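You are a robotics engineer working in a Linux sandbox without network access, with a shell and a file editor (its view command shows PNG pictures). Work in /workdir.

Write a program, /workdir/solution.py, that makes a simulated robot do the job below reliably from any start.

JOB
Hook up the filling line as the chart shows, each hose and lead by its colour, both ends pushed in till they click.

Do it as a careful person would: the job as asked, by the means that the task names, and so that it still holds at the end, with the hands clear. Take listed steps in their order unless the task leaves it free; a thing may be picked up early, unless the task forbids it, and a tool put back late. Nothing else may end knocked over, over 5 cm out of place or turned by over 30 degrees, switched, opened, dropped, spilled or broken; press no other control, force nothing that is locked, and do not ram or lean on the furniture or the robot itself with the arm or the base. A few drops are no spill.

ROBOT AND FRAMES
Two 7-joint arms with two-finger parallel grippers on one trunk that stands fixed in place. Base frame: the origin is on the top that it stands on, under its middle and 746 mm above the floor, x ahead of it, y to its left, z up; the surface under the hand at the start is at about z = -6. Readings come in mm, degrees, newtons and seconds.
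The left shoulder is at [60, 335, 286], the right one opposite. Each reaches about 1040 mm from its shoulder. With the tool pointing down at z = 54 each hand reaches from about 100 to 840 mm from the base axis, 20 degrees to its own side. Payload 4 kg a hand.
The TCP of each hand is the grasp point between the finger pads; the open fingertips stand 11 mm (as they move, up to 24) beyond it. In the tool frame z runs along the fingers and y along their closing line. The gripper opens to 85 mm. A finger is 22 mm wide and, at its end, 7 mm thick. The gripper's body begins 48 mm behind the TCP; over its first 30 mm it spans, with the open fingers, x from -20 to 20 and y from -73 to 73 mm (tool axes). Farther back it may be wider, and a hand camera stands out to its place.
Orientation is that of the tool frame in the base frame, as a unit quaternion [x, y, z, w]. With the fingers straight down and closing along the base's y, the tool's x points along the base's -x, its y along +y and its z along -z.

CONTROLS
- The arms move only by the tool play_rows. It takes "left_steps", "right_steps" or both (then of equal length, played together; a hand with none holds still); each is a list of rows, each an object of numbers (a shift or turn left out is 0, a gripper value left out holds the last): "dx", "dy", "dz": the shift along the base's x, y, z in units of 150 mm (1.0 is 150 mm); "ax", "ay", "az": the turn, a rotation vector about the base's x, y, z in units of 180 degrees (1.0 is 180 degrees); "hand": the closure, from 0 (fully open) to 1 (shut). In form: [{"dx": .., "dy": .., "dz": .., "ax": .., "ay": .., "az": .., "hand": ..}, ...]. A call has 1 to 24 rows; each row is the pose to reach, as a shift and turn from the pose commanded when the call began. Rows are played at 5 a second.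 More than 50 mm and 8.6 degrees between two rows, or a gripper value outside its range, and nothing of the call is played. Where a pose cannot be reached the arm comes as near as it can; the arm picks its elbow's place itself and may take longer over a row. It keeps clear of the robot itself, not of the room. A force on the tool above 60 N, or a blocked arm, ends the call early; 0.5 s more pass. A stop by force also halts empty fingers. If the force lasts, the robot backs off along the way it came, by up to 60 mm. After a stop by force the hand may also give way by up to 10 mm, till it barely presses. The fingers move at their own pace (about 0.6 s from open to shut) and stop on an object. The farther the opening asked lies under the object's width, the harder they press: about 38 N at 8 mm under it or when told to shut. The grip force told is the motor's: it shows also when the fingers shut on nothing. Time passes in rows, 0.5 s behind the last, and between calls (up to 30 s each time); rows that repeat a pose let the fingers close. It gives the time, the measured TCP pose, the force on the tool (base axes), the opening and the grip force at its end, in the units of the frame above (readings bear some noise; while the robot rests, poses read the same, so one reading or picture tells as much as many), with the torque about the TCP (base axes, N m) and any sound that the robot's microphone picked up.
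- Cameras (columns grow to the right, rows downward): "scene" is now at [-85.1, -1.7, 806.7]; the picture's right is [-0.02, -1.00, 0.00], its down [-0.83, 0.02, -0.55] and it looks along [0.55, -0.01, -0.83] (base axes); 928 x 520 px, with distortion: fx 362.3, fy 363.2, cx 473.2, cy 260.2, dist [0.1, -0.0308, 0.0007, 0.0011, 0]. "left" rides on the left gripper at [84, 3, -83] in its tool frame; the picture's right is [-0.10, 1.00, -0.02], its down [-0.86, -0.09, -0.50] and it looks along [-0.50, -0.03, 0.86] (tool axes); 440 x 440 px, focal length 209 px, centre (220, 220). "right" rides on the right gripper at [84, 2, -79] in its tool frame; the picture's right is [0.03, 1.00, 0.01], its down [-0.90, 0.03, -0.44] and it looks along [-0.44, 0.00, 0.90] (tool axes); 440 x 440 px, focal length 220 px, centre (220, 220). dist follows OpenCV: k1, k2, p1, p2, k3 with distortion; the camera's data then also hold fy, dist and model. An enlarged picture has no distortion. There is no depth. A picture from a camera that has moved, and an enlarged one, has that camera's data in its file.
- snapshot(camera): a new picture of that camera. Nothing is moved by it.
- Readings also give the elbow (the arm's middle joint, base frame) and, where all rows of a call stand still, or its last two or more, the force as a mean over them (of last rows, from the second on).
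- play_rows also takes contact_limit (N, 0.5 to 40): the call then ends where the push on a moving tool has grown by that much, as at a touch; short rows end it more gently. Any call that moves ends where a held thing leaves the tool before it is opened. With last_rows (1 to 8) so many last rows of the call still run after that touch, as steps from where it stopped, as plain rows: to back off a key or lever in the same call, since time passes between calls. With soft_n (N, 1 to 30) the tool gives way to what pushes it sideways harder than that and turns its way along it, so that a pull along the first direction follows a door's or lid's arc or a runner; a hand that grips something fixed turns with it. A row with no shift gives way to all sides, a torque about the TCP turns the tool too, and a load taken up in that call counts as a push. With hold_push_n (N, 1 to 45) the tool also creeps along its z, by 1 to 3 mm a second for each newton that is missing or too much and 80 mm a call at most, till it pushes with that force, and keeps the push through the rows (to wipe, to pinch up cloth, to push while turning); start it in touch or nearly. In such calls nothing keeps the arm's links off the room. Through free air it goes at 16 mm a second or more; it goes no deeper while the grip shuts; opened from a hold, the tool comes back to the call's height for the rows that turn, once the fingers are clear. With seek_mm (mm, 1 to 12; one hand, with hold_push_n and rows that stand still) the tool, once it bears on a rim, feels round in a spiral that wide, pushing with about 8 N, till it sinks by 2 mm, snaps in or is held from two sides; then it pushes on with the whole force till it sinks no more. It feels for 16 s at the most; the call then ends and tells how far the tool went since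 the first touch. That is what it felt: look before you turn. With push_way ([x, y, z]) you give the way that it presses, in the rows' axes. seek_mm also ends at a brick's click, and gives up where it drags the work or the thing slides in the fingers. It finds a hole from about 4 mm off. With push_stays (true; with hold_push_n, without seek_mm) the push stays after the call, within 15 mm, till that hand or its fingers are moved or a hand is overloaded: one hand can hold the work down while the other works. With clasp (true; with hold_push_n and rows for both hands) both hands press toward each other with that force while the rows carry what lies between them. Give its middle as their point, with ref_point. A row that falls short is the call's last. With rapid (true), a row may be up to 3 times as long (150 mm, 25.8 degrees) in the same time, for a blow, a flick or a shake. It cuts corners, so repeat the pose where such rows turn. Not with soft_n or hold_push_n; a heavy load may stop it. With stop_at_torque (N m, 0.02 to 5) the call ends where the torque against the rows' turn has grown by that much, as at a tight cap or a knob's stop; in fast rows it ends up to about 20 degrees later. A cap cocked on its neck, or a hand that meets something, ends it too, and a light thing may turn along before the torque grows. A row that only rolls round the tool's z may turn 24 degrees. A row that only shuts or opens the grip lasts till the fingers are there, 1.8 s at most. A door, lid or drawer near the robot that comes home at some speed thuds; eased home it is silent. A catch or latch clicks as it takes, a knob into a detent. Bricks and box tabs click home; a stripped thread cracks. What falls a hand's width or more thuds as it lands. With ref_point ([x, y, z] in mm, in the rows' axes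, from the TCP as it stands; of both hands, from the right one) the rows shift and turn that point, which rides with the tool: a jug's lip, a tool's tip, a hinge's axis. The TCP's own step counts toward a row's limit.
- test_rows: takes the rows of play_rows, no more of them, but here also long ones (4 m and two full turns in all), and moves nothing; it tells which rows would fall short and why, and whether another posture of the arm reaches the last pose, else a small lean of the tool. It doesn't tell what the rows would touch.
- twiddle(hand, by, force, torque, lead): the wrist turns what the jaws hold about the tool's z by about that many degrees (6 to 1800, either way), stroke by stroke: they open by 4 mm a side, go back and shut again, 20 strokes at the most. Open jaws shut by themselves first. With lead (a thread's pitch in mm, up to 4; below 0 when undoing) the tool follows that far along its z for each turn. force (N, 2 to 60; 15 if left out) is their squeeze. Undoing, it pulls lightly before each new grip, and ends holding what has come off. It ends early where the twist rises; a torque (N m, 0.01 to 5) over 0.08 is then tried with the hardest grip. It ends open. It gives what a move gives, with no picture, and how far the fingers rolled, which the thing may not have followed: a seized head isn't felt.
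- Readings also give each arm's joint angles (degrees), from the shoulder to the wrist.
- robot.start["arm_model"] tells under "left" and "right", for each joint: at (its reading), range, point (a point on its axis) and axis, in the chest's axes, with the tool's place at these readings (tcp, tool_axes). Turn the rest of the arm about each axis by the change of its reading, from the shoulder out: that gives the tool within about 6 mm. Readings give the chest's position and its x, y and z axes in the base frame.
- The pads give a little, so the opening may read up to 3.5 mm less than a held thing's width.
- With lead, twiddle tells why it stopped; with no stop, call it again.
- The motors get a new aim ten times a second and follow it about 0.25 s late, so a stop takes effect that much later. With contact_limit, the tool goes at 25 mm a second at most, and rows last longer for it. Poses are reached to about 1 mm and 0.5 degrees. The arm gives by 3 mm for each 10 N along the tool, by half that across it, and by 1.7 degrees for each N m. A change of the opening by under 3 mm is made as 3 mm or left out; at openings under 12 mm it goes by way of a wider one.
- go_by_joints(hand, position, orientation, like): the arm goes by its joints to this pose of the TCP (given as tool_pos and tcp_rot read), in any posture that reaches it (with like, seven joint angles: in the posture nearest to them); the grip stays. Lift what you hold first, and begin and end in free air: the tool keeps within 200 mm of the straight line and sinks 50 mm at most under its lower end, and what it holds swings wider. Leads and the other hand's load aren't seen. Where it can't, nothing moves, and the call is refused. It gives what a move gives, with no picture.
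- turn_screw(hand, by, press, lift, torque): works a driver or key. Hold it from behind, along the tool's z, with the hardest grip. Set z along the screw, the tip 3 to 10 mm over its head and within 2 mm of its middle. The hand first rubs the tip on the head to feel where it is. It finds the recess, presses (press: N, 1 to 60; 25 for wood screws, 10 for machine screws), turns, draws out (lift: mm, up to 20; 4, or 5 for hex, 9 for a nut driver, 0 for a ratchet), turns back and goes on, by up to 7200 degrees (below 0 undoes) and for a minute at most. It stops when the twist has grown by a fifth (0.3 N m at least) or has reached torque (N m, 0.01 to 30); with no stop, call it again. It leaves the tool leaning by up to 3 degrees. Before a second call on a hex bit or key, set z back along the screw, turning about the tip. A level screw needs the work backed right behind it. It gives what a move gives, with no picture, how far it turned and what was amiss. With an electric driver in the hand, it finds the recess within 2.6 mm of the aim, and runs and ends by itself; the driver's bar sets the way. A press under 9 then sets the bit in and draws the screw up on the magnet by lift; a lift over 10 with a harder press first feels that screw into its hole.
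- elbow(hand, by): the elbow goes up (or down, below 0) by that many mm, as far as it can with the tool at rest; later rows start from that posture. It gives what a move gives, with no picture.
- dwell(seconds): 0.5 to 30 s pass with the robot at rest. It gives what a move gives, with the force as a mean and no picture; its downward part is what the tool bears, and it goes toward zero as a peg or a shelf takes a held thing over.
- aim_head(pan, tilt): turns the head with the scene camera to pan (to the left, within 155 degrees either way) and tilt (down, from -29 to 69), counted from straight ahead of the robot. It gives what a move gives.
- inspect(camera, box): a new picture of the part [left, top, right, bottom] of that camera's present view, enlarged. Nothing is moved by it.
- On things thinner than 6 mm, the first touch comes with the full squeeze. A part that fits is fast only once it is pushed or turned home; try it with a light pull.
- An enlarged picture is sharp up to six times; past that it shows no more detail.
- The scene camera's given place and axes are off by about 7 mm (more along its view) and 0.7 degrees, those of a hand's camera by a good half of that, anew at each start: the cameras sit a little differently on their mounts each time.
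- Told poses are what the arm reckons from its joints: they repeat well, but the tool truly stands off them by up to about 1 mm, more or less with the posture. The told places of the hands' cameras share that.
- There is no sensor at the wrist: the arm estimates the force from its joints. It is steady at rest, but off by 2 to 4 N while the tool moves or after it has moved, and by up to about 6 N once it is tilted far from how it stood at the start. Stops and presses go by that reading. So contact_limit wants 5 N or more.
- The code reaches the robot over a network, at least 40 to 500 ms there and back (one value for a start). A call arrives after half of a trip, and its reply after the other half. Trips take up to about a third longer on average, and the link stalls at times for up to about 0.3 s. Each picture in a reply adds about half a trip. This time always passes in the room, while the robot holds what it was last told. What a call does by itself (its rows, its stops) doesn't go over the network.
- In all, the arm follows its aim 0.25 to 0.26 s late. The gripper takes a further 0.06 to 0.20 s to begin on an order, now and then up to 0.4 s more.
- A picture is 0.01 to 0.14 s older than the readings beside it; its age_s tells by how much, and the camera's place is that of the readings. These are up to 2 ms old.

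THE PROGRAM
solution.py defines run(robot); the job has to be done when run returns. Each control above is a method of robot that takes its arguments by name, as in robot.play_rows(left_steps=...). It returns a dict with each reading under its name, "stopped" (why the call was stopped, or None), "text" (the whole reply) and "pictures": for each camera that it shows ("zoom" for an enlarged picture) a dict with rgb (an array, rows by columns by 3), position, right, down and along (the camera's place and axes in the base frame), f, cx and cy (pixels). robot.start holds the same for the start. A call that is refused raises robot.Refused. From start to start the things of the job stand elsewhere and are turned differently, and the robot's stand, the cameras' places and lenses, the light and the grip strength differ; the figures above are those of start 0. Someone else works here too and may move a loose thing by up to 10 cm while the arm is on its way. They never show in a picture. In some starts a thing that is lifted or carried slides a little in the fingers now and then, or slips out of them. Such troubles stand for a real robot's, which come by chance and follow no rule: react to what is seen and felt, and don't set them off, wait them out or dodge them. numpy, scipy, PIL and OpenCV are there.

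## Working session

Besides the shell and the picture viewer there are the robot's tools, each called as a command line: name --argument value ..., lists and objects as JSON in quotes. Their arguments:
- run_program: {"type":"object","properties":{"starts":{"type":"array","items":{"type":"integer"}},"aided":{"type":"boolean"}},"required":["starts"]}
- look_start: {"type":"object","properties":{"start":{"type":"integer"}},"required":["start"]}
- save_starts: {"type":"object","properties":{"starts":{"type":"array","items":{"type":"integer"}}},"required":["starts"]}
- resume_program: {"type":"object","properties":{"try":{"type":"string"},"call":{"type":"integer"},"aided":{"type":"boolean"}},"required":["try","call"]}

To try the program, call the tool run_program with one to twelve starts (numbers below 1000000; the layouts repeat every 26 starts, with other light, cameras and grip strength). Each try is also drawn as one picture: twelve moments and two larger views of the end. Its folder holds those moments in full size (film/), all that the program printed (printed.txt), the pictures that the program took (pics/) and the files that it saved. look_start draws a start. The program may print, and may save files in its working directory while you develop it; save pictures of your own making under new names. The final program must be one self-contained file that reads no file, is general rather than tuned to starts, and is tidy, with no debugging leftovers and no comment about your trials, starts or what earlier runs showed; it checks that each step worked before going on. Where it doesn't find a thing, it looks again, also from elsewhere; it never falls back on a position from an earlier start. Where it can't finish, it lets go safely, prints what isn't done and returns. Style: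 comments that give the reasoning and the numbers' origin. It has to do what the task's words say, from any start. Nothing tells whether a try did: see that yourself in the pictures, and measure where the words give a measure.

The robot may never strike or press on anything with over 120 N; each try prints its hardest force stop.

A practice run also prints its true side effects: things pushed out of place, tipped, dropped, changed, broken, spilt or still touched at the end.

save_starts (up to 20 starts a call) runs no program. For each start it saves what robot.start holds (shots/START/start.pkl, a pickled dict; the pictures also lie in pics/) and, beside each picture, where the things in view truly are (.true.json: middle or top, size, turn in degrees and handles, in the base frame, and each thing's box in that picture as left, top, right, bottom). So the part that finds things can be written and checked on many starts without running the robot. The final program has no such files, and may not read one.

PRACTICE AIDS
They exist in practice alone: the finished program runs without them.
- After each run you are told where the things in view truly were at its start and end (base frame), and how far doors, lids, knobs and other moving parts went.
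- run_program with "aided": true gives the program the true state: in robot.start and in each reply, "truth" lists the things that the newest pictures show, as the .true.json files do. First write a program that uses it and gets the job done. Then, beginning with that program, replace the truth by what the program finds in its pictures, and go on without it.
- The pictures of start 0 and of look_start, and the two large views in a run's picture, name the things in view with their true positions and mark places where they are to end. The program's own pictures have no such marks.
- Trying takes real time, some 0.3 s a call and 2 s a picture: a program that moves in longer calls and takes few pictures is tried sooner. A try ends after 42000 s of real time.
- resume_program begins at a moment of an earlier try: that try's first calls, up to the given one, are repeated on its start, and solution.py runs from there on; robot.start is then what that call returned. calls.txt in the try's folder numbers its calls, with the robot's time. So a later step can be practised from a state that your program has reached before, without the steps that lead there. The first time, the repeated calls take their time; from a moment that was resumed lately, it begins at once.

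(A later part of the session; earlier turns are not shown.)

```bash
cd /workdir && cat src/k_job.py
```

```text
# -------------------------------------------------------------------------------------- the job

class Job:
    def __init__(self, robot):
        self.rig = Rig(robot)
        self.arms = list(self.rig.arms.values())
        self.survey = Survey(self.rig)
        self.wiring = None
        self.head_error = np.zeros(3)
        self.loose = []  # the newest sightings of loose plugs
        self.last_seen = {}  # colour: where its other end was
        self.visited = []  # (colour, place) of each attempt on a plug
        self.attempts = {colour: 0 for colour in COLOURS}  # since one of its ends last went in
        self.rng = np.random.default_rng(0)
        self.lost = {colour: 0 for colour in COLOURS}  # how often a search for it found nothing
        self.pops = 0

    # --- getting to know the place

    def park(self, but=None):
        for arm in self.arms:
            if arm is not but:
                arm.park()

    def look_at(self, target, distance, headings=range(0, 360, 45), leans=(-15, 5, 25, 45)):
        """Bring the hand that gets there most easily to see the target, from as steep as it can."""
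        best = None
        for arm, heading, (rank, lean) in itertools.product(self.arms, headings, enumerate(leans)):
            tool = viewing_pose(arm, target, self.rig.line.heading + heading, lean, distance)
            sight = np.linspace(tool.out(arm.mount.pos), target, 12)[:-2]
            if self.rig.room_distance(sight).min() > 0 and all(
                    to_segment(sight, a, b).min() > r for a, b, r in MAST + arm.capsules()[:2] + arm.other.capsules()[:2]):
                plan = arm.plan([tool], arm.gap)
                if plan and (best is None or plan[0] + 2 * rank < best[0]):
                    best = (plan[0] + 2 * rank, arm, tool)
        if best is None:
            return self.look_at(target, distance + 100, headings, leans) if distance < 450 else None
        self.park(but=best[1])
        best[1].rise()
        return best[1] if best[1].go(best[2]) else None

    def find_devices(self):
        rig = self.rig
        rig.line = find_line(rig.head)
        for arm in self.arms:
            arm.set_gap(TRAVEL_GAP)
        self.park()
        for pan in (0.0, -35.0, 35.0, -70.0, 70.0):
            rig.call("aim_head", pan=pan, tilt=55.0)
            by_head = rig.line = find_line(rig.look("scene"))
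            if by_head is not None:
                break
        else:
            raise Trouble("the row of devices is not in sight")
        for arm in self.arms:
            self.survey.measure(arm)
            arm.park()
        # The hands have now placed the row exactly; that tells how far the head's camera is off.
        middle = SOCKET_PLACES.mean(0)
        true, ray = rig.line.out(middle) - rig.head.pose.pos, by_head.out(middle) - rig.head.pose.pos
        self.head_error = true - ray * true[2] / ray[2]
        save_survey(rig)  #dev

    def find_wiring(self):
        rig = self.rig
        corners = chart_grid(rig.line)[[0, 0, -1, -1], [0, -1, 0, -1]]
        self.wiring = read_chart(rig.look("scene", corners), rig.line)
        for distance in (330, 400, 280):
            if self.wiring is None:
                arm = self.look_at(rig.line.out([140, -290, 290]), distance, (0, -25, 25), (55, 40))
                self.wiring = arm and read_chart(rig.look(arm.name, corners), rig.line)
        if self.wiring is None:
            raise Trouble("the chart can't be read")

    # --- choosing the next plug

    def open_sockets(self, colour):
        return [k for k in self.wiring[colour] if k not in self.rig.plugged]

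    def take_in(self, bench):
        """Put what a new map shows in place of older sightings there."""
        wanted = [colour for colour in COLOURS if self.open_sockets(colour)]
        new = [seen for colour in wanted for seen in bench.plugs(colour)]
        around = lattice(np.eye(3)[:2], (-50, -15, 20), (-20, 20))
        self.loose = new + [old for old in self.loose if old.colour in wanted and not bench.shows(old.pose.out(around))
                            and all(seen.colour != old.colour or length(seen.pose.pos - old.pose.pos) > 40 for seen in new)]
        return new

    def overview(self):
        self.park()
        views = [self.rig.look("scene", self.rig.line.out(lattice(np.eye(3)[:2], (0, -420), ends)), 10)
                 for ends in ((250, -330), (-300, -880))]
        for view in views:
            view.pose = view.pose.shifted(self.head_error)
        bench = BenchMap(self.rig, views, slack=4)
        self.take_in(bench)
        save_map(bench, self.loose)  #dev
        return bench

    def search(self, colour):
        """Look with the hands for a plug that the head doesn't see, first where its cord led."""
        line = self.rig.line
        places = list(line.out(lattice(np.eye(3)[:2], (-80, -290), np.linspace(100, -820, 5))))
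        if colour in self.last_seen:
            places = [self.last_seen[colour]] + sorted(places, key=lambda place: length(place - self.last_seen[colour]))
        anchor = self.anchor(colour)
        for place in places:
            arm = (anchor is None or length(place - anchor) < SHAPES[colour].reach + 100) and self.look_at(place, 280)
            if arm:
                bench = BenchMap(self.rig, [self.rig.look(arm.name)])
                if any(seen.colour == colour and self.is_real(seen) for seen in self.take_in(bench)):
                    return bench
        self.lost[colour] += 1
        raise Trouble(f"a {colour} plug is not to be found")

    def is_real(self, seen):
        """A faint sighting that came to nothing twice is no plug."""
        return self.tried(seen) < (8 if seen.score > 0.7 else 2)

    def tried(self, seen):
        return len([place for colour, place in self.visited if colour == seen.colour and length(place - seen.pose.pos) < 25])

    def anchor(self, colour):
        """Where the cord bends off behind its plug that is in a socket; None while both ends are loose."""
        fast = [k for k in self.wiring[colour] if k in self.rig.plugged]
        return self.survey.socket(fast[0]).out(KNEE) if fast else None

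    def destination(self, seen):
        """A plug's socket, and the turn toward it that leaves the cord in a plain bow, without a
        loop: clockwise for its left end, the other way for its right end."""
        line, anchor = self.rig.line, self.anchor(seen.colour)
        root = seen.path[-1] if anchor is None else anchor
        chord = (bearing(seen.pose.pos - root) - line.heading) % 360
        k = self.open_sockets(seen.colour)[0 if chord < 180 else -1]
        heading = chord + wrap(seen.pose.heading - line.heading - chord)
        return k, (0 if k == self.wiring[seen.colour][0] else 360) - heading

    def in_bow(self, colour, point):
        """Whether that cord, once hooked up, hangs over or round this point."""
        x, y, _ = self.rig.line.into(point)
        left, right = (SOCKETS[k].y for k in self.wiring[colour])
        return x > -BOW and right - 30 < y < left + 30

    def fences_in(self, colour, seen):
        """Whether that cord's bow parts a plug from its socket, so that the two cords would link."""
        return self.in_bow(colour, seen.pose.pos) and not self.in_bow(colour, self.survey.socket(self.destination(seen)[0]).pos)

    def traps(self, seen):
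        """The hooked-up cords from under which a plug should be drawn first. That is tried twice."""
        return [colour for colour in seen.under if self.attempts[seen.colour] < 2
                and not self.open_sockets(colour) and self.fences_in(colour, seen)]

    def next_colour(self):
        """Finish a cord that is begun. Else take one that lies on top, that will hang over no loose
        plug and that is near the devices, for it is then drawn across no other."""
        wanted = [colour for colour in COLOURS if self.open_sockets(colour)]

        def cost(colour):
            own = [seen for seen in self.loose if seen.colour == colour and seen.score > 0.6]
            return (-10 * (self.anchor(colour) is not None) + 2.5 * max(self.attempts[colour] - 2, 0) + 15 * self.lost[colour]
                    + 4 * any(other in wanted for seen in own for other in seen.under)
                    + sum(self.in_bow(colour, seen.pose.pos) + 2 * self.fences_in(colour, seen) for seen in self.loose if seen.colour != colour)
                    - np.mean([self.rig.line.into(seen.path)[:, 0].mean() for seen in own] or [-500]) / 100)

        return min(wanted, key=cost)

    def hookup_move(self, bench, seen):
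        """How to hook a plug up as it lies. After a failure only a bare landing will do, after two none."""
        turn_of = self.tried(seen) % 4
        places = landings(bench, seen.colour, seen.pose, SHAPES[seen.colour].body, turn_of == 0) if turn_of < 2 else []
        return plan_hookup(self.rig, seen.colour, seen.pose, places, *self.destination(seen), self.anchor(seen.colour))

    def other_end(self, seen):
        """Where the cord's other plug will lie once this one is in its socket."""
        shape, socket = SHAPES[seen.colour], self.survey.socket(self.destination(seen)[0])
        onward = unit(seen.path[-1] - seen.path[max(len(seen.path) - 8, 0)])
        place = seen.path[-1] + onward * (shape.reach + TAIL - 5 * len(seen.path))
        root = socket.out([-70, 0, -SOCKET_HEIGHT])
        if length(place - root) < shape.reach:
            return Pose.aimed(place, bearing(onward))
        return Pose.aimed(root + unit(place - root) * shape.reach, bearing(place - root))

    def next_plug(self):
        bench = self.overview()
        colour = self.next_colour()
        if not any(seen.colour == colour and self.is_real(seen) for seen in self.loose):
            bench = self.search(colour)
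        ranked = []
        for seen in self.loose:
            if seen.colour == colour:
                move = self.hookup_move(bench, seen)
                cost = (20 if move is None else move.cost) + 30 * ramp(seen.score, 0.75, 0.45) + 10 * self.tried(seen)
                cost -= 30 * bool(self.traps(seen))
                if self.anchor(colour) is None:
                    other_socket = sum(self.wiring[colour]) - self.destination(seen)[0]
                    cost += 2 * awkwardness(self.rig, bench, colour, self.other_end(seen), other_socket)
                ranked.append((cost, seen, move))
        print("NEXT", colour, [(round(c), self.rig.line.into(s.pose.pos)[:2].round().tolist(), m and m.arm.name) for c, s, m in ranked], "call", len(REC.log) - 1)  #dev
        return min(ranked, key=lambda entry: entry[0])[1:]

    # --- handling a plug

    def go_over(self, move):
        self.park(but=move.arm)
        if abs(move.arm.joints - move.posture).max() > 6:
            move.arm.travel(move.posture, move.hold.over(LOOK))

    def examine(self, seen, move):
        """Look at a plug from close by. Gives a map of its surroundings and a new, exact sighting."""
        for _ in range(3):
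            if move is not None:
                self.go_over(move)
            arm = move.arm if move is not None else self.look_at(seen.pose.pos, 230)
            if arm is None:
                break
            bench = BenchMap(self.rig, [self.rig.look(arm.name)])
            near = [new for new in self.take_in(bench) if new.colour == seen.colour and length(new.pose.pos - seen.pose.pos) < 140]
            save_map(bench, near)  #dev
            if not near:
                break
            before, seen = seen, min(near, key=lambda new: length(new.pose.pos - seen.pose.pos) - 100 * new.score)
            plug = measure_lying(arm, seen.colour, seen.pose) if length(seen.pose.pos - before.pose.pos) < 50 else None
            if plug is not None:
                return bench, seen._replace(pose=plug)
            move = None
        raise Trouble(f"the {seen.colour} plug is not where it was seen")

    def take(self, move, seen):
        """Take a plug, after a last look, or its cord. Gives the handle's pose in the tool's frame."""
        arm, hold, colour = move.arm, move.hold, seen.colour
        self.go_over(move)
        if not arm.glide(hold.over(80), gap=hold.opening) or not arm.glide(hold.over(HOVER), limit=8):
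            raise Trouble(f"the hand met something over the {colour} cord")
        if hold.radius == SHAPES[colour].body:
            plug = measure_lying(arm, colour, seen.pose)
            if plug is None:
                raise Trouble(f"the {colour} plug has moved")
            hold = hold._replace(handle=plug @ seen.pose.inverse() @ hold.handle)
        if not arm.glide(hold.over(18), hold.over(0), limit=6):
            arm.glide(hold.over(0), limit=8)  # so light a touch may be only the reading's error
        if arm.pose.pos[2] > hold.grasp.pos[2] + 2.5:
            raise Trouble(f"a finger came down on something beside the {colour} cord")
        if hold.slide:
            hold = slide_along(arm, colour, hold, plug)
        held = arm.pose.inverse() @ hold.handle
        arm.set_gap(0)
        print("  took", arm.name, "gap", arm.gap, "grip", arm._read("grip_force"), "off", hold.handle.into(arm.pose.pos) - hold.handle.into(hold.grasp.pos))  #dev
        # A plug reads its own width; a soft cord reads less, down to nothing.
        if not (-1.8 if hold.radius == SHAPES[colour].body else -4.5) < arm.gap - 2 * hold.radius < min(1.8, hold.radius / 4):
            raise Trouble(f"the fingers did not close on the {colour} cord alone")
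        # The closing fingers centre the plug and set it straight between them.
        ahead = unit(held.ahead * (1, 0, 1))
        return Pose(held.pos * (1, 0, 1), np.array([ahead, (0, 1, 0), np.cross(ahead, (0, 1, 0))]).T)

    def tow_move(self, bench, seen, traps):
        rng = self.rng if self.attempts[seen.colour] > 2 else None
        return plan_tow(self.rig, bench, seen, *self.destination(seen), self.anchor(seen.colour), traps, rng)

    def tow(self, seen, move):
        if move is None:
            raise Trouble(f"no hand can get at the {seen.colour} plug")
        print("  TOW", move.arm.name, "r", move.hold.radius, describe(move, self.rig), self.traps(seen))  #dev
        self.take(move, seen)
        move.arm.glide(*move.hold.tools, limit=10)

    def hook_up(self, seen, move):
        arm, hold, colour, k = move.arm, move.hold, seen.colour, self.destination(seen)[0]
        socket = self.survey.socket(k)
        print("  HOOK", arm.name, SOCKETS[k].label, "swing", round(self.destination(seen)[1]), describe(move, self.rig))  #dev
        held = self.take(move, seen)
        if self.anchor(colour) is None:
            self.last_seen[colour] = self.other_end(seen).pos
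        self.loose = [other for other in self.loose if other.colour != colour]
        # A plug that is home holds about 30 N, so a cord that catches stops the arm well before.
        arrived = arm.glide(*hold.tools[:-3], limit=12)
        if arrived:
            arm.brace(hold.tools[-3:], USUAL_PUSH * socket.ahead)
        if not arrived or not arm.glide(*hold.tools[-3:-1], limit=12):
            raise Trouble(f"the {colour} cord caught, or its plug slipped out, on the way")
        clicked = insert(arm, colour, k, socket, held)
        self.rig.plugged[k] = False
        arm.set_gap(2 * hold.radius + 10)
        self.judge(arm, colour, k, HARDEST_PUSH if clicked else 0.0)

    def judge(self, arm, colour, k, force):
        """Note what a hand sees in a socket after a push with that force: nothing, a plug that stands
        out, or one that is home. Short of its click it stands out by 3 mm, and the camera errs by
        up to 2, so the picture counts for more the weaker the push was."""
        socket = self.survey.socket(k)
        firm, standout = force > USUAL_PUSH - 4, measure_standout(arm, colour, socket)
        if standout is not None:
            self.rig.plugged[k] = firm and standout < (2.5 if force > HARDEST_PUSH - 4 else 1.3)
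        elif find_socket(self.rig.look(arm.name, socket.pos, 20), self.rig.line, socket.pos, SOCKETS[k].hole, 3) is not None:
            self.rig.plugged.pop(k, None)
        else:
            self.rig.plugged[k] = firm
        print("  JUDGE", SOCKETS[k].label, self.rig.plugged.get(k))  #dev

    def colour_of(self, k):
        return next(colour for colour in COLOURS if k in self.wiring[colour])

    def push_again(self, k):
        """Go back to a plug that sits in its socket but isn't home."""
        colour, socket = self.colour_of(k), self.survey.socket(k)
        radius = SHAPES[colour].body
        del self.rig.plugged[k]  # so that it is no obstacle to the hand
        try:
            neck = socket @ Pose([-BODY, 0, 0])
            grips = [(lean / 5 + abs(roll) / 7, Pose.aimed([0, 0, 0], 0, 0, roll) @ grip_frame(radius, lean, 0, 0))
                     for lean in (10, 20) for roll in (0, -15, 15, -30, 30)]
            move = cheapest_move(self.arms, [(penalty, Hold(neck, radius, grip, 2 * radius + 10, 0, [neck @ Pose([10, 0, 0])]))
                                             for penalty, grip in grips], HARDEST_PUSH * socket.ahead)
            if move is None:
                raise Trouble(f"no hand reaches {SOCKETS[k].label}")
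            print("  AGAIN", move.arm.name, SOCKETS[k].label, describe(move, self.rig))  #dev
            self.go_over(move)
            if not move.arm.glide(move.hold.over(HOVER), move.hold.grasp, gap=move.hold.opening, limit=8):
                raise Trouble(f"the hand met something at {SOCKETS[k].label}")
            force = press_home(move.arm, colour, socket, move.hold.grip)
        finally:
            self.rig.plugged[k] = False
        self.judge(move.arm, colour, k, force)

    def check_sockets(self):
        for k, home in sorted(self.rig.plugged.items()):
            arm = self.look_at(self.survey.socket(k).out([-15, 0, 0]), 200, (0, -45, 45, -90, 90), (0, 15, 30))
            if arm is not None:
                self.judge(arm, self.colour_of(k), k, HARDEST_PUSH if home else 0.0)

    def clear_hands(self):
        """Lay down whatever a hand still holds, let go and lift the hands off the work."""
        line = self.rig.line
        for arm in self.arms:
            if 2 < arm.gap < 19:
                tips = line.into(arm.pose.out([0, 0, fingertip(arm.gap)]))
                if tips[2] > 25:
                    arm.glide(arm.aim.shifted(min(-120 - tips[0], 0) * line.ahead), limit=10)
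                if tips[2] > 8:
                    arm.glide(arm.aim.shifted((5 - tips[2]) * UP), limit=6)
            if arm.gap < 19:
                arm.set_gap(24)
            arm.rise()

    def work_on_next_plug(self):
        seen, move = self.next_plug()
        try:
            bench, seen = self.examine(seen, move)
            freeing = self.traps(seen) and self.tow_move(bench, seen, self.traps(seen))
            hookup = not freeing and self.hookup_move(bench, seen)
            if hookup:
                self.hook_up(seen, hookup)
            else:
                self.tow(seen, freeing or self.tow_move(bench, seen, []))
        finally:
            self.attempts[seen.colour] += 1
            self.visited.append((seen.colour, seen.pose.pos))
        if hookup:
            self.attempts[seen.colour] = 0

    def unfinished(self):
        return [k for k in range(len(SOCKETS)) if not self.rig.plugged.get(k)]

    def work(self):
        self.find_devices()
        self.find_wiring()
        pushes = [0] * len(SOCKETS)
        for _ in range(40):  # twelve plugs, and room for mishaps
            half_in = [k for k, home in self.rig.plugged.items() if not home and pushes[k] < 2]
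            try:
                if self.rig.heard.count("pop") > self.pops:  # a plug has come out somewhere
                    self.pops = self.rig.heard.count("pop")
                    self.check_sockets()
                elif half_in:
                    pushes[half_in[0]] += 1
                    self.push_again(half_in[0])
                elif any(self.open_sockets(colour) and self.lost[colour] < 2 for colour in COLOURS):
                    self.work_on_next_plug()
                else:
                    before = dict(self.rig.plugged)
                    self.check_sockets()
                    if self.rig.plugged == before:
                        return
            except (Trouble, self.rig.robot.Refused) as trouble:
                print(f"Trying again, since {trouble}.")
            self.clear_hands()


def run(robot):
    job = Job(robot)
    for step in (job.work, job.clear_hands, job.park):
        try:
            step()
        except (Trouble, robot.Refused) as trouble:
            print(f"Stopped, since {trouble}.")
    final_picture(job)  #dev
    missing = [SOCKETS[k].label for k in job.unfinished()]
    print(f"Not done: {', '.join(missing)}." if missing else "All twelve ends are home as the chart shows.")
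```

```bash
cd /workdir && cat src/j_plug.py
```

```text
# ------------------------------------------------------------ taking a plug and pushing it home

def slide_along(arm, colour, hold, plug):
    """Slide the open fingers to their place beside a plug. The cord that they shove off may take
    the plug along, so they look and follow it. Gives the hold as it then is."""
    for _ in range(4):
        if not arm.glide(hold.grasp, limit=10) and length(arm.pose.pos - hold.grasp.pos) > 4:
            break
        now = measure_lying(arm, colour, plug, 28)
        if now is None:
            break
        hold, plug = hold._replace(handle=now @ plug.inverse() @ hold.handle), now
        if abs((arm.pose.pos - hold.grasp.pos) @ plug.ahead) < 2.5:
            return hold
    raise Trouble(f"the fingers did not get beside the {colour} plug")


def approach(arm, home, axis, distance):
    """Come along the axis to that distance from the tool's pose home. Friction in the joints leaves
    the tool up to 1 mm off its aim, by the way it moves, so the aim is mended while moving forward."""
    lack, twist = np.zeros(3), np.eye(3)
    for more in (9, 5, 2.5, 0):
        goal = home.shifted(-(distance + more) * axis)
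        if not arm.glide(Pose(goal.pos + lack, twist @ goal.rot), limit=8):
            return False
        lack = lack + 0.8 * (goal.pos - arm.pose.pos)
        twist = turn(0.7 * turn_vector(goal.rot @ arm.pose.rot.T)) @ twist
    return True


def push(arm, home, axis, overrun, mouth=np.inf):
    """Push along the axis toward the tool's pose home, in short steps, till it clicks, the force is
    at its limit, the tool is past home by overrun or it is held up that far before home as the
    socket's mouth is. Then take the force off. Gives whether it clicked and the greatest force."""
    rig = arm.rig
    heard, idle, hardest, surge = len(rig.heard), arm.force, 0.0, 0.0
    slack = Pose(arm.aim.pos - arm.pose.pos, arm.aim.rot @ arm.pose.rot.T)
    # The joints give under load, and so the aim has to lead off the axis for the push to be straight.
    jacobian = arm.kin.jacobian(arm.joints)
    give = (jacobian.T * JOINT_GIVE @ jacobian)[:, :3] * np.repeat([1000, np.degrees(1)], 3)[:, None]
    log = [(arm.aim.pos, arm.aim.rot, arm.pose.pos, arm.pose.rot, arm.force, arm._read("wrist_torque"), arm.joints)]; PUSHES.append((arm.name, home.pos, axis, log)); txt = []  #dev

    def ahead(step):
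        return Pose(arm.aim.pos + step[:3], turn(step[3:]) @ arm.aim.rot)

    for _ in range(30):
        force, depth = idle - arm.force, (arm.pose.pos - home.pos) @ axis
        along = force @ axis
        hardest = max(hardest, along + surge)
        txt.append("%.1f:%.0f" % (depth, along) + ("+%.0f" % surge) * bool(surge) + "!" * ("snap" in rig.heard[heard:]))  #dev
        if "snap" in rig.heard[heard:] or along + surge > (HARDEST_PUSH if depth > -mouth else 13) or depth > overrun:
            break
        if length(arm.aim.pos - arm.pose.pos) < 28:
            aside = force - along * axis
            aside *= ramp(length(aside), 1.5, 5)  # the reading is off by 2 to 4 N
            loaded = ramp(along, 1, 6)
            step = 3 * ((1 - loaded) * np.r_[axis, 0, 0, 0] + loaded * give @ axis / (axis @ give[:3] @ axis)) - 0.5 * give @ aside
            step[3:] += 0.5 * turn_vector(home.rot @ arm.pose.rot.T)
            stroke = [ahead(step)]
        else:
            # Stretched far, the arm is too soft to hold more at rest: with its aim 35 mm ahead it
            # counts as blocked. The rest of the force is given as a stroke that swells and ebbs.
            surge += 5
            stroke = [ahead(surge * give @ axis)] * 4 + [arm.aim]
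        if not arm.glide(*stroke, step=5):
            break
        log.append((arm.aim.pos, arm.aim.rot, arm.pose.pos, arm.pose.rot, arm.force, arm._read("wrist_torque"), arm.joints))  #dev
    print("  push cap %.0f" % arm.kin.strength(arm.joints, axis), ((log[0][2] - home.pos) @ rig.line.rot)[1:].round(1), " ".join(txt), ((arm.pose.pos - home.pos) @ rig.line.rot)[1:].round(1))  #dev
    arm.glide(Pose(arm.pose.pos + slack.pos, slack.rot @ arm.pose.rot), step=8)
    return "snap" in rig.heard[heard:], min(hardest, arm.kin.strength(arm.joints, axis) + 3)


def lined_up(tool, plug, socket):
    """The tool's pose that puts the plug it holds home in the socket, turned as little as may be."""
    twist = Rot.align_vectors([socket.ahead], [plug.ahead])[0].as_matrix()
    return Pose(socket.pos + twist @ (tool.pos - plug.pos), twist @ tool.rot)


def insert(arm, colour, k, socket, held):
    """Put the plug, which is held before the socket, into it. held is the plug's pose in the
    tool's frame. Gives whether it clicked; if not, it is at least so far in that it stays."""
    rig, shape, axis = arm.rig, SHAPES[colour], socket.ahead
    # The camera looks from behind and above, so a miss is most likely one in height.
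    for aside, higher in ((0, 0), (0, 1.3), (0, -1.3), (0, 2.6), (0, -2.6), (1.3, 0), (-1.3, 0)):
        plug = arm.pose @ held
        view = rig.look(arm.name, [plug.out([-TAIL, 0, 0]), socket.pos], 10)
        plug = measure_held(Edges(view, rig.line, plug.pos), colour, plug)
        if plug is None or abs(arm.gap - 2 * shape.body) > 2.5:
            raise Trouble(f"the {colour} plug is no longer properly in the fingers")
        view.hidden[:] = 0  # the hole shows in the narrow slot between the fingers
        hole = find_socket(view, rig.line, socket.pos, SOCKETS[k].hole, 4, SOCKETS[k].hole + 2)
        print("  hole", None if hole is None else socket.into(hole))  #dev
        mouth = Pose(socket.pos if hole is None else hole, socket.rot) @ Pose([0, aside, higher + 0.4])
        home, held = lined_up(arm.pose, plug, mouth), arm.pose.inverse() @ plug
        if not arm.plan([home.shifted(-30 * axis), home.shifted(-4 * axis)], arm.gap, from_here=True):
            raise Trouble(f"the {colour} plug has turned too far in the fingers")
        if not approach(arm, home, axis, shape.nose + 3):
            raise Trouble(f"something is in the way before {SOCKETS[k].label}")
        clicked, _ = push(arm, home, axis, 2.5, shape.nose - 0.8)
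        if clicked:
            return True
        standout = measure_standout(arm, colour, mouth)
        if standout is not None and standout < shape.nose - 4:
            return False
        arm.glide(home.shifted(-34 * axis), step=5)
    raise Trouble(f"the {colour} plug does not go into {SOCKETS[k].label}")


def press_home(arm, colour, socket, grip):
    """Push a plug that sits part way in by its shoulder, where the fingers can't slide. They begin
    open, beside its neck. Gives the force that it is known to have borne: the hardest if it clicked."""
    home = socket @ Pose([5 - BODY - 0.5, 0, 0]) @ grip
    standout = measure_standout(arm, colour, socket)
    if standout is None:
        return 0.0
    arm.settle(home.shifted(-(standout + 0.5) * socket.ahead), limit=8)
    arm.set_gap(0)
    clicked, force = push(arm, home, socket.ahead, 6)
    arm.set_gap(2 * SHAPES[colour].body + 10)
    return HARDEST_PUSH if clicked else force
```

```bash
cd /workdir && cat src/a_head.py src/b_view.py src/c_line.py src/e_survey.py
```

```text
"""Hook up the filling line as its chart shows.

The head camera finds the row of devices and the loose cords. The hand cameras read the chart
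and measure the sockets. Each plug is then measured from close by, taken by its body, carried to
its socket, measured again in the fingers and pushed straight in till it clicks.

Lengths are in mm, angles in degrees, forces in newtons, all in the base frame unless told.
"""
import itertools
from collections import namedtuple

import cv2
import numpy as np
from scipy import ndimage
from scipy.optimize import least_squares, minimize
from scipy.spatial.transform import Rotation as Rot

HANDS = ("left", "right")
UP = np.array([0.0, 0.0, 1.0])
COLOURS = ("red", "yellow", "blue", "green", "white", "black")


class Trouble(Exception):
    """A step did not work; the message says which."""


# ------------------------------------------------------------------------------ small geometry

def wrap(deg):
    return (deg + 180.0) % 360.0 - 180.0


def unit(v):
    v = np.asarray(v, float)
    return v / np.maximum(np.linalg.norm(v, axis=-1, keepdims=True), 1e-9)


def length(v):
    return np.linalg.norm(v, axis=-1)


def spin(axis, deg):
    """Rotation matrices (stacked like deg) about the axis 'x', 'y' or 'z'."""
    c, s = np.cos(np.radians(deg)), np.sin(np.radians(deg))
    i, j, k = {"x": (1, 2, 0), "y": (2, 0, 1), "z": (0, 1, 2)}[axis]
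    m = np.zeros(np.shape(deg) + (3, 3))
    m[..., i, i] = m[..., j, j] = c
    m[..., j, i], m[..., i, j], m[..., k, k] = s, -s, 1.0
    return m


def turn(rotvec):
    return Rot.from_rotvec(rotvec, degrees=True).as_matrix()


def turn_vector(matrix):
    return Rot.from_matrix(matrix).as_rotvec(degrees=True)


def bearing(v):
    return float(np.degrees(np.arctan2(v[1], v[0])))


def lattice(ways, *spans):
    """All shifts that are made of one step from each span, along the matching way."""
    return np.array(list(itertools.product(*spans))) @ np.array(ways)


class Pose:
    """A frame: its origin and its axes (the columns of rot). a @ b chains two of them."""

    def __init__(self, pos, rot=np.eye(3)):
        self.pos, self.rot = np.array(pos, float), np.array(rot, float)

    @classmethod
    def aimed(cls, pos, heading, rise=0.0, roll=0.0):
        """A frame whose x points to that heading and rises by that angle."""
        return cls(pos, spin("z", heading) @ spin("y", -rise) @ spin("x", roll))

    def __matmul__(self, other):
        return Pose(self.out(other.pos), self.rot @ other.rot)

    def inverse(self):
        return Pose(-self.pos @ self.rot, self.rot.T)

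    def out(self, points):
        return np.asarray(points, float) @ self.rot.T + self.pos

    def into(self, points):
        return (np.asarray(points, float) - self.pos) @ self.rot

    def shifted(self, by):
        return Pose(self.pos + by, self.rot)

    @property
    def ahead(self):
        return self.rot[:, 0]

    @property
    def heading(self):
        return bearing(self.ahead)

    @property
    def rise(self):
        return float(np.degrees(np.arcsin(np.clip(self.rot[2, 0], -1, 1))))


# ------------------------------------------------------------------------------------ pictures

class View:
    """A picture with its camera. The camera's frame has x right, y down and z along the view."""

    def __init__(self, picture):
        self.rgb = picture["rgb"]
        u, _, vt = np.linalg.svd(np.array([picture[k] for k in ("right", "down", "along")], float).T)
        self.told = self.pose = Pose(picture["position"], u @ vt)
        self.focal = np.array([picture["f"], picture.get("fy", picture["f"])], float)
        # The told centre counts from the picture's corner, the arrays from its first pixel's middle.
        self.centre = np.array([picture["cx"], picture["cy"]], float) - 0.5
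        self.dist = np.array(picture.get("dist", np.zeros(5)), float)
        self.size = np.array(self.rgb.shape[1::-1])
        self.hidden = np.zeros(self.rgb.shape[:2], np.uint8)  # 1 where the robot itself shows

    def project(self, points):
        c = self.pose.into(points)
        xy = c[..., :2] / np.maximum(c[..., 2:], 1e-2)
        if self.dist.any():
            k1, k2, p1, p2, k3 = self.dist[:5]
            x, y = xy[..., 0], xy[..., 1]
            r2 = np.minimum(x * x + y * y, 3.0)  # the polynomial folds back outside the picture
            k = 1 + r2 * (k1 + r2 * (k2 + r2 * k3))
            xy = np.stack([x * k + 2 * p1 * x * y + p2 * (r2 + 2 * x * x),
                           y * k + 2 * p2 * x * y + p1 * (r2 + 2 * y * y)], -1)
        return xy * self.focal + self.centre

    def pixels_per_mm(self, points):
        return self.focal[0] / np.maximum(self.pose.into(points)[..., 2], 1.0)

    def sample(self, points):
        """The colours at a grid of points in the room, and whether the picture shows each."""
        uv = np.clip(self.project(points), -10, 1e4).astype(np.float32)
        rgb = cv2.remap(self.rgb.astype(np.float32), uv, None, cv2.INTER_LINEAR, borderMode=cv2.BORDER_REPLICATE)
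        return rgb, cv2.remap(self.hidden, uv, None, cv2.INTER_NEAREST, borderValue=1) == 0


def ramp(x, zero, one):
    return np.clip((x - zero) / (one - zero), 0.0, 1.0)


def tints(ratio):
    """How much each pixel looks like each colour (0 to 1), given as its ratio to the grey bench.
    Against the bench the cords' hues lie within 8 degrees of those below in any light, their
    saturation is over 0.4, white is 1.4 times as bright or more and black under half as bright."""
    hue, sat, val = cv2.split(cv2.cvtColor(ratio.astype(np.float32), cv2.COLOR_RGB2HSV))
    vivid = ramp(sat, 0.17, 0.33) * ramp(val, 0.3, 0.45)
    out = {name: vivid * ramp(abs(wrap(hue - middle)), width + 8, width)
           for name, middle, width in (("red", 3, 16), ("yellow", 46, 17), ("green", 135, 32), ("blue", 217, 25))}
    out["white"] = ramp(ratio.min(-1), 1.08, 1.25) * ramp(sat, 0.3, 0.18)
    out["black"] = ramp(val, 0.7, 0.5) * ramp(sat, 0.4, 0.25)
    return out


# ---------------------------------------------------------------------------- the row of devices

# The line's frame: origin on the bench under the urn's socket, x into the devices, y to the left
# of one who faces them. These are the devices' own sizes, measured in pictures; they say where to
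# look and what to keep clear of. Each socket's true place is measured before it is used.
# name: (left edge, right edge, depth, height, colour)
DEVICES = {
    "URN": (28, -28, 65, 80, "black"),
    "FILTER": (-75, -175, 96, 80, "blue"),
    "PUMP": (-190, -435, 118, 80, "white"),
    "NOZZLES": (-445, -548, 40, 80, "green"),
    "SWITCH": (-562, -627, 72, 80, "yellow"),
    "BATTERY": (-637, -707, 137, 90, "black"),
}
# Taller things as boxes (near, far, right, left, height): the pump's heads, the filter's cartridge,
# the nozzles' stand, the start button and the chart.
TALL = [(30, 100, -340, -200, 110), (20, 80, -152, -98, 180), (55, 140, -540, -450, 165),
        (15, 55, -615, -575, 105), (150, 330, -550, -30, 420)]
URN_AXIS, URN_RADIUS, URN_HEIGHT = (110.0, 0.0), 78.0, 305.0
WALL = 330.0

# The sockets in the order of the chart and of the row: (label, place along the row, hole's radius).
Socket = namedtuple("Socket", "label y hole")
SOCKETS = [Socket("URN OUT", 0, 4.5), Socket("FILTER IN", -100, 4.5), Socket("FILTER OUT", -150, 4.5),
           Socket("PUMP IN", -220, 4.5), Socket("PUMP A", -265, 4.5), Socket("PUMP B", -310, 4.5),
           Socket("PUMP START", -360, 2.25), Socket("PUMP POWER", -405, 3.25),
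           Socket("NOZZLES A", -475, 4.5), Socket("NOZZLES B", -520, 4.5),
           Socket("SWITCH START", -590, 2.25), Socket("BATTERY POWER", -665, 3.25)]
SOCKET_HEIGHT = 45.7
SOCKET_PLACES = np.array([(0.0, s.y, SOCKET_HEIGHT) for s in SOCKETS])


def distance_to_line(p):
    """From points in the line's frame to the nearest device, the chart or the wall."""
    x, y, z = p[..., 0], p[..., 1], p[..., 2]
    beside_urn = np.hypot(x - URN_AXIS[0], y - URN_AXIS[1]) - URN_RADIUS
    nearest = np.minimum(WALL - x, np.hypot(np.maximum(beside_urn, 0), np.maximum(z - URN_HEIGHT, 0)))
    for near, far, right, left, height in TALL + [(0, d, r, l, h) for l, r, d, h, _ in DEVICES.values()]:
        nearest = np.minimum(nearest, np.sqrt((x - np.clip(x, near, far)) ** 2 + (y - np.clip(y, right, left)) ** 2
                                              + np.maximum(z - height, 0) ** 2))
    return nearest


def find_line(view):
    """The line's frame to about 20 mm, from the run of the devices' colours; None if not seen."""
    cell, top = 5.0, 80.0
    axis = np.arange(-1100, 1100, cell)
    x, y = np.meshgrid(axis, axis, indexing="ij")
    rgb, shown = view.sample(np.stack([x, y, np.full_like(x, top)], -1))
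    bench = np.median(rgb[shown & (np.hypot(x, y) < 400)], axis=0)
    maps = {name: cv2.GaussianBlur(m * shown, (0, 0), 1.2) for name, m in tints(rgb / bench).items()}
    spots = [(colour, np.array([(d, a, z) for a in np.linspace(left - 6, right + 6, 7) for d, z in (
        (0, 4), (0, 30), (6, height), (depth - 16, height), (depth - 4, height))]))
             for left, right, depth, height, colour in DEVICES.values()]

    def match(origins, heading):
        shares = []
        for colour, spot in spots:
            ray = np.pad(origins, ((0, 0), (0, 1)))[:, None] + spot @ spin("z", heading).T - view.pose.pos
            on_map = view.pose.pos[:2] + ray[..., :2] * (top - view.pose.pos[2]) / ray[..., 2:]
            shares.append(ndimage.map_coordinates(maps[colour], ((on_map - axis[0]) / cell).T, order=1).mean(0))
        return np.mean(shares, axis=0)

    # The filter is the only broad blue thing, so every heading is tried round such places.
    blue = np.argwhere(cv2.blur(maps["blue"], (5, 5))[::2, ::2] > 0.7) * 2 * cell + axis[0]
    if not len(blue):
        return None
    tries = []
    for heading in range(-180, 180, 2):
        origins = blue - spin("z", heading)[:2, :2] @ (12, -125)
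        scores = match(origins, heading)
        tries.append((scores.max(), *origins[scores.argmax()], heading))
    first = np.array(max(tries)[1:])
    best = minimize(lambda p: -match(p[None, :2], p[2])[0], first, method="Nelder-Mead",
                    options={"initial_simplex": first + np.vstack([np.zeros(3), np.diag([10, 10, 2])])})
    return Pose.aimed([*best.x[:2], 0.0], best.x[2]) if -best.fun > 0.4 else None


# --------------------------------------------------------------------- measuring the sockets

DISC, RING = 10.5, 8.5  # each socket is a dark hole in a grey disc: its radius, and that of its plain part
FINGERS_DOWN = np.diag([-1.0, 1.0, -1.0])
TRAVEL_GAP = 34.0


def face_grid(line, left, right, top, bottom, cell, depth=0.0):
    y, z = np.meshgrid(np.arange(left, right, -cell), np.arange(top, bottom, -cell))
    return line.out(np.stack([np.full_like(y, depth), y, z], -1))


def socket_likeness(view, grid, cell, hole, ring=RING):
    """At each point of a grid on the devices' fronts, how well a socket fits there (up to 1)."""
    rgb, shown = view.sample(grid)
    half = int(ring / cell)
    radius = np.hypot(*np.mgrid[-half:half + 1, -half:half + 1]) * cell
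    inside = (radius < ring).astype(np.float32)
    inside /= inside.sum()
    pattern = ramp(radius, hole - 0.4, hole + 0.4)
    pattern -= (pattern * inside).sum()
    pattern /= np.sqrt((pattern ** 2 * inside).sum())
    grey = rgb.mean(-1)
    spread = cv2.filter2D(grey ** 2, -1, inside) - cv2.filter2D(grey, -1, inside) ** 2
    likeness = cv2.filter2D(grey, -1, (pattern * inside).astype(np.float32)) / np.sqrt(np.maximum(spread, 0) + 9)
    return likeness * shown


def find_socket(view, line, place, hole, reach, ring=RING):
    """Where the view shows the socket that is expected within reach of that place; None if it doesn't."""
    cell, span = 0.2, reach + ring + 1
    x, y, z = line.into(place)
    grid = face_grid(line, y + span, y - span, z + span, z - span, cell, x)
    likeness = socket_likeness(view, grid, cell, hole, ring) * (length(grid - place) < reach)
    if likeness.max() < 0.7:
        return None
    weight = np.maximum(likeness - (likeness.max() - 0.03), 0)
    found = (grid * weight[..., None]).sum((0, 1)) / weight.sum()
    return found if length(found - place) < reach - 0.5 else None


def match_row(view, line):
    """The line's frame to about 2 mm from a view of many sockets. They look alike, so the whole
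    uneven pattern is matched at once. None if fewer than five fit."""
    cell, left, top = 0.8, 90.0, 115.0
    grid = face_grid(line, left, -760, top, -25, cell)
    near = {hole: cv2.blur(cv2.dilate(ramp(socket_likeness(view, grid, cell, hole), 0.55, 0.75), np.ones((7, 7))), (5, 5))
            for hole in {s.hole for s in SOCKETS}}
    middle, eye = SOCKET_PLACES.mean(0), line.into(view.pose.pos)
    shifts = np.mgrid[-51:52:3, -44:45:2, -18:19:3].reshape(3, -1).T
    best = (0.0,)
    for heading in np.arange(-5, 5.1, 0.5):
        rot, score = spin("z", heading), 0.0
        for socket, place in zip(SOCKETS, SOCKET_PLACES):
            ray = rot @ (place - middle) + middle + shifts - eye
            seen = eye - ray * eye[0] / ray[:, :1]
            score = score + ndimage.map_coordinates(near[socket.hole], [(top - seen[:, 2]) / cell, (left - seen[:, 1]) / cell], order=1)
        if score.max() > best[0]:
            best = (score.max(), Pose(middle - rot @ middle + shifts[score.argmax()], rot))
    return line @ best[1] if best[0] > 4.5 else None


def viewing_pose(arm, target, heading, lean, distance):
    """The tool's pose from which its camera sees the target, a little clear of the fingertips
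    (they begin 34 degrees off the tool's z)."""
    rot = spin("z", heading) @ spin("y", -lean) @ FINGERS_DOWN
    return Pose(target - rot @ (arm.mount.pos + distance * spin("y", -22.0)[:, 2]), rot)


class Survey:
    """All sightings of sockets. One fit to them gives the line's frame, each socket's place and
    how each hand camera truly sits, which is told only to about 4 mm."""

    def __init__(self, rig):
        self.rig = rig
        self.views = []  # (hand's number, the camera's told pose)
        self.sightings = []  # (view's number, socket's number, x / z and y / z in the camera)
        self.offsets = np.zeros_like(SOCKET_PLACES)

    def socket(self, k):
        """The socket's frame: the middle of its mouth, x pointing in."""
        return self.rig.line @ Pose(SOCKET_PLACES[k] + self.offsets[k])

    def add(self, arm, view, reach):
        """Take in the sockets that a view shows and tell how many they are."""
        before = len(self.sightings)
        for k, socket in enumerate(SOCKETS):
            place = self.socket(k).pos
            slant = unit(place - view.pose.pos) @ self.rig.line.ahead
            corners = place + self.rig.line.rot[:, 1] * np.array([[-11.0], [11.0]]) + UP * np.array([[[-11.0]], [[11.0]]])
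            if slant > 0.35 and view.sample(corners)[1].all():
                found = find_socket(view, self.rig.line, place, socket.hole, reach)
                if found is not None:
                    ray = view.pose.into(found)
                    self.sightings.append((len(self.views), k, *(ray[:2] / ray[2])))
        if len(self.sightings) > before:
            self.views.append((HANDS.index(arm.name), view.told))
            self._fit()
        return len(self.sightings) - before

    def _fit(self):
        data = np.array(self.sightings)
        view, socket = data[:, :2].astype(int).T
        hand = np.array([self.views[v][0] for v in view])
        eyes, axes = (np.array([getattr(self.views[v][1], part) for v in view]) for part in ("pos", "rot"))

        def split(p):
            return Pose.aimed(p[:3], p[3]), p[4:16].reshape(2, 6), p[16:52].reshape(-1, 3), p[52:].reshape(-1, 3)

        def misfit(p):
            line, mounts, offsets, sags = split(p)
            c = np.einsum("ni,nij->nj", line.out(SOCKET_PLACES + offsets)[socket] - eyes - sags[view], axes)
            c = np.einsum("ni,nij->nj", c - mounts[hand, :3], turn(mounts[:, 3:])[hand])
            miss = (c[:, :2] / c[:, 2:] - data[:, 2:]) / 0.001  # half a pixel of an enlarged picture
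            miss /= (1 + (miss / 3) ** 2) ** 0.375  # a false sighting counts for little
            # The other terms say how far each is expected to be off: the mounts by 2.5 mm (5 along
            # the view) and 0.25 degrees an axis, the sockets by 0.6 mm and the arm's own reckoning by 0.4 mm.
            return np.r_[miss.ravel(), (mounts / (2.5, 2.5, 5, 0.25, 0.25, 0.25)).ravel(), offsets.ravel() / 0.6, sags.ravel() / 0.4]

        first = np.r_[self.rig.line.pos, self.rig.line.heading, np.zeros(48 + 3 * len(self.views))]
        self.rig.line, mounts, self.offsets, _ = split(least_squares(misfit, first).x)
        for name, mount in zip(HANDS, mounts):
            self.rig.arms[name].mount_error = Pose(mount[:3], turn(mount[3:]))

    def _look(self, arm, socket, heading, lean, distance, width=None):
        line = self.rig.line
        target = self.socket(socket).pos
        for less in (0, 10, 20):  # a steeper view where the arm can't reach the first
            if arm.go(viewing_pose(arm, target, line.heading + heading, lean - less, distance)):
                points = None if width is None else target + np.outer([-width, width], line.rot[:, 1])
                return self.rig.look(arm.name, points, 14)
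        return None

    def measure(self, arm):
        """Look at the sockets with one hand: first at the whole row, then at its middle from several sides."""
        nearer = min((4, 7), key=lambda k: abs(length(self.socket(k).pos - arm.kin.shoulder) - 520))
        for socket, lean, distance in ((nearer, 30, 290), (5, 35, 330), (6, 20, 260), (3, 30, 290)):
            view = self._look(arm, socket, 0, lean, distance)
            line = view and match_row(view, self.rig.line)
            if line is not None:
                self.rig.line = line
                if self.add(arm, view, 7) >= 4:
                    break
        else:
            raise Trouble(f"the {arm.name} hand does not find the sockets")
        side = 1 if arm.name == "left" else -1
        good = 0
        for heading, lean in ((0, 50), (-35 * side, 20), (0, 12), (45 * side, 25), (20 * side, 35), (-15 * side, 35)):
            view = self._look(arm, nearer, heading, lean, 200, 92)
            good += view is not None and self.add(arm, view, 9) >= 2
            if good == 4:
                break
        if good < 2:
            raise Trouble(f"the {arm.name} hand sees the sockets from too few sides")
```

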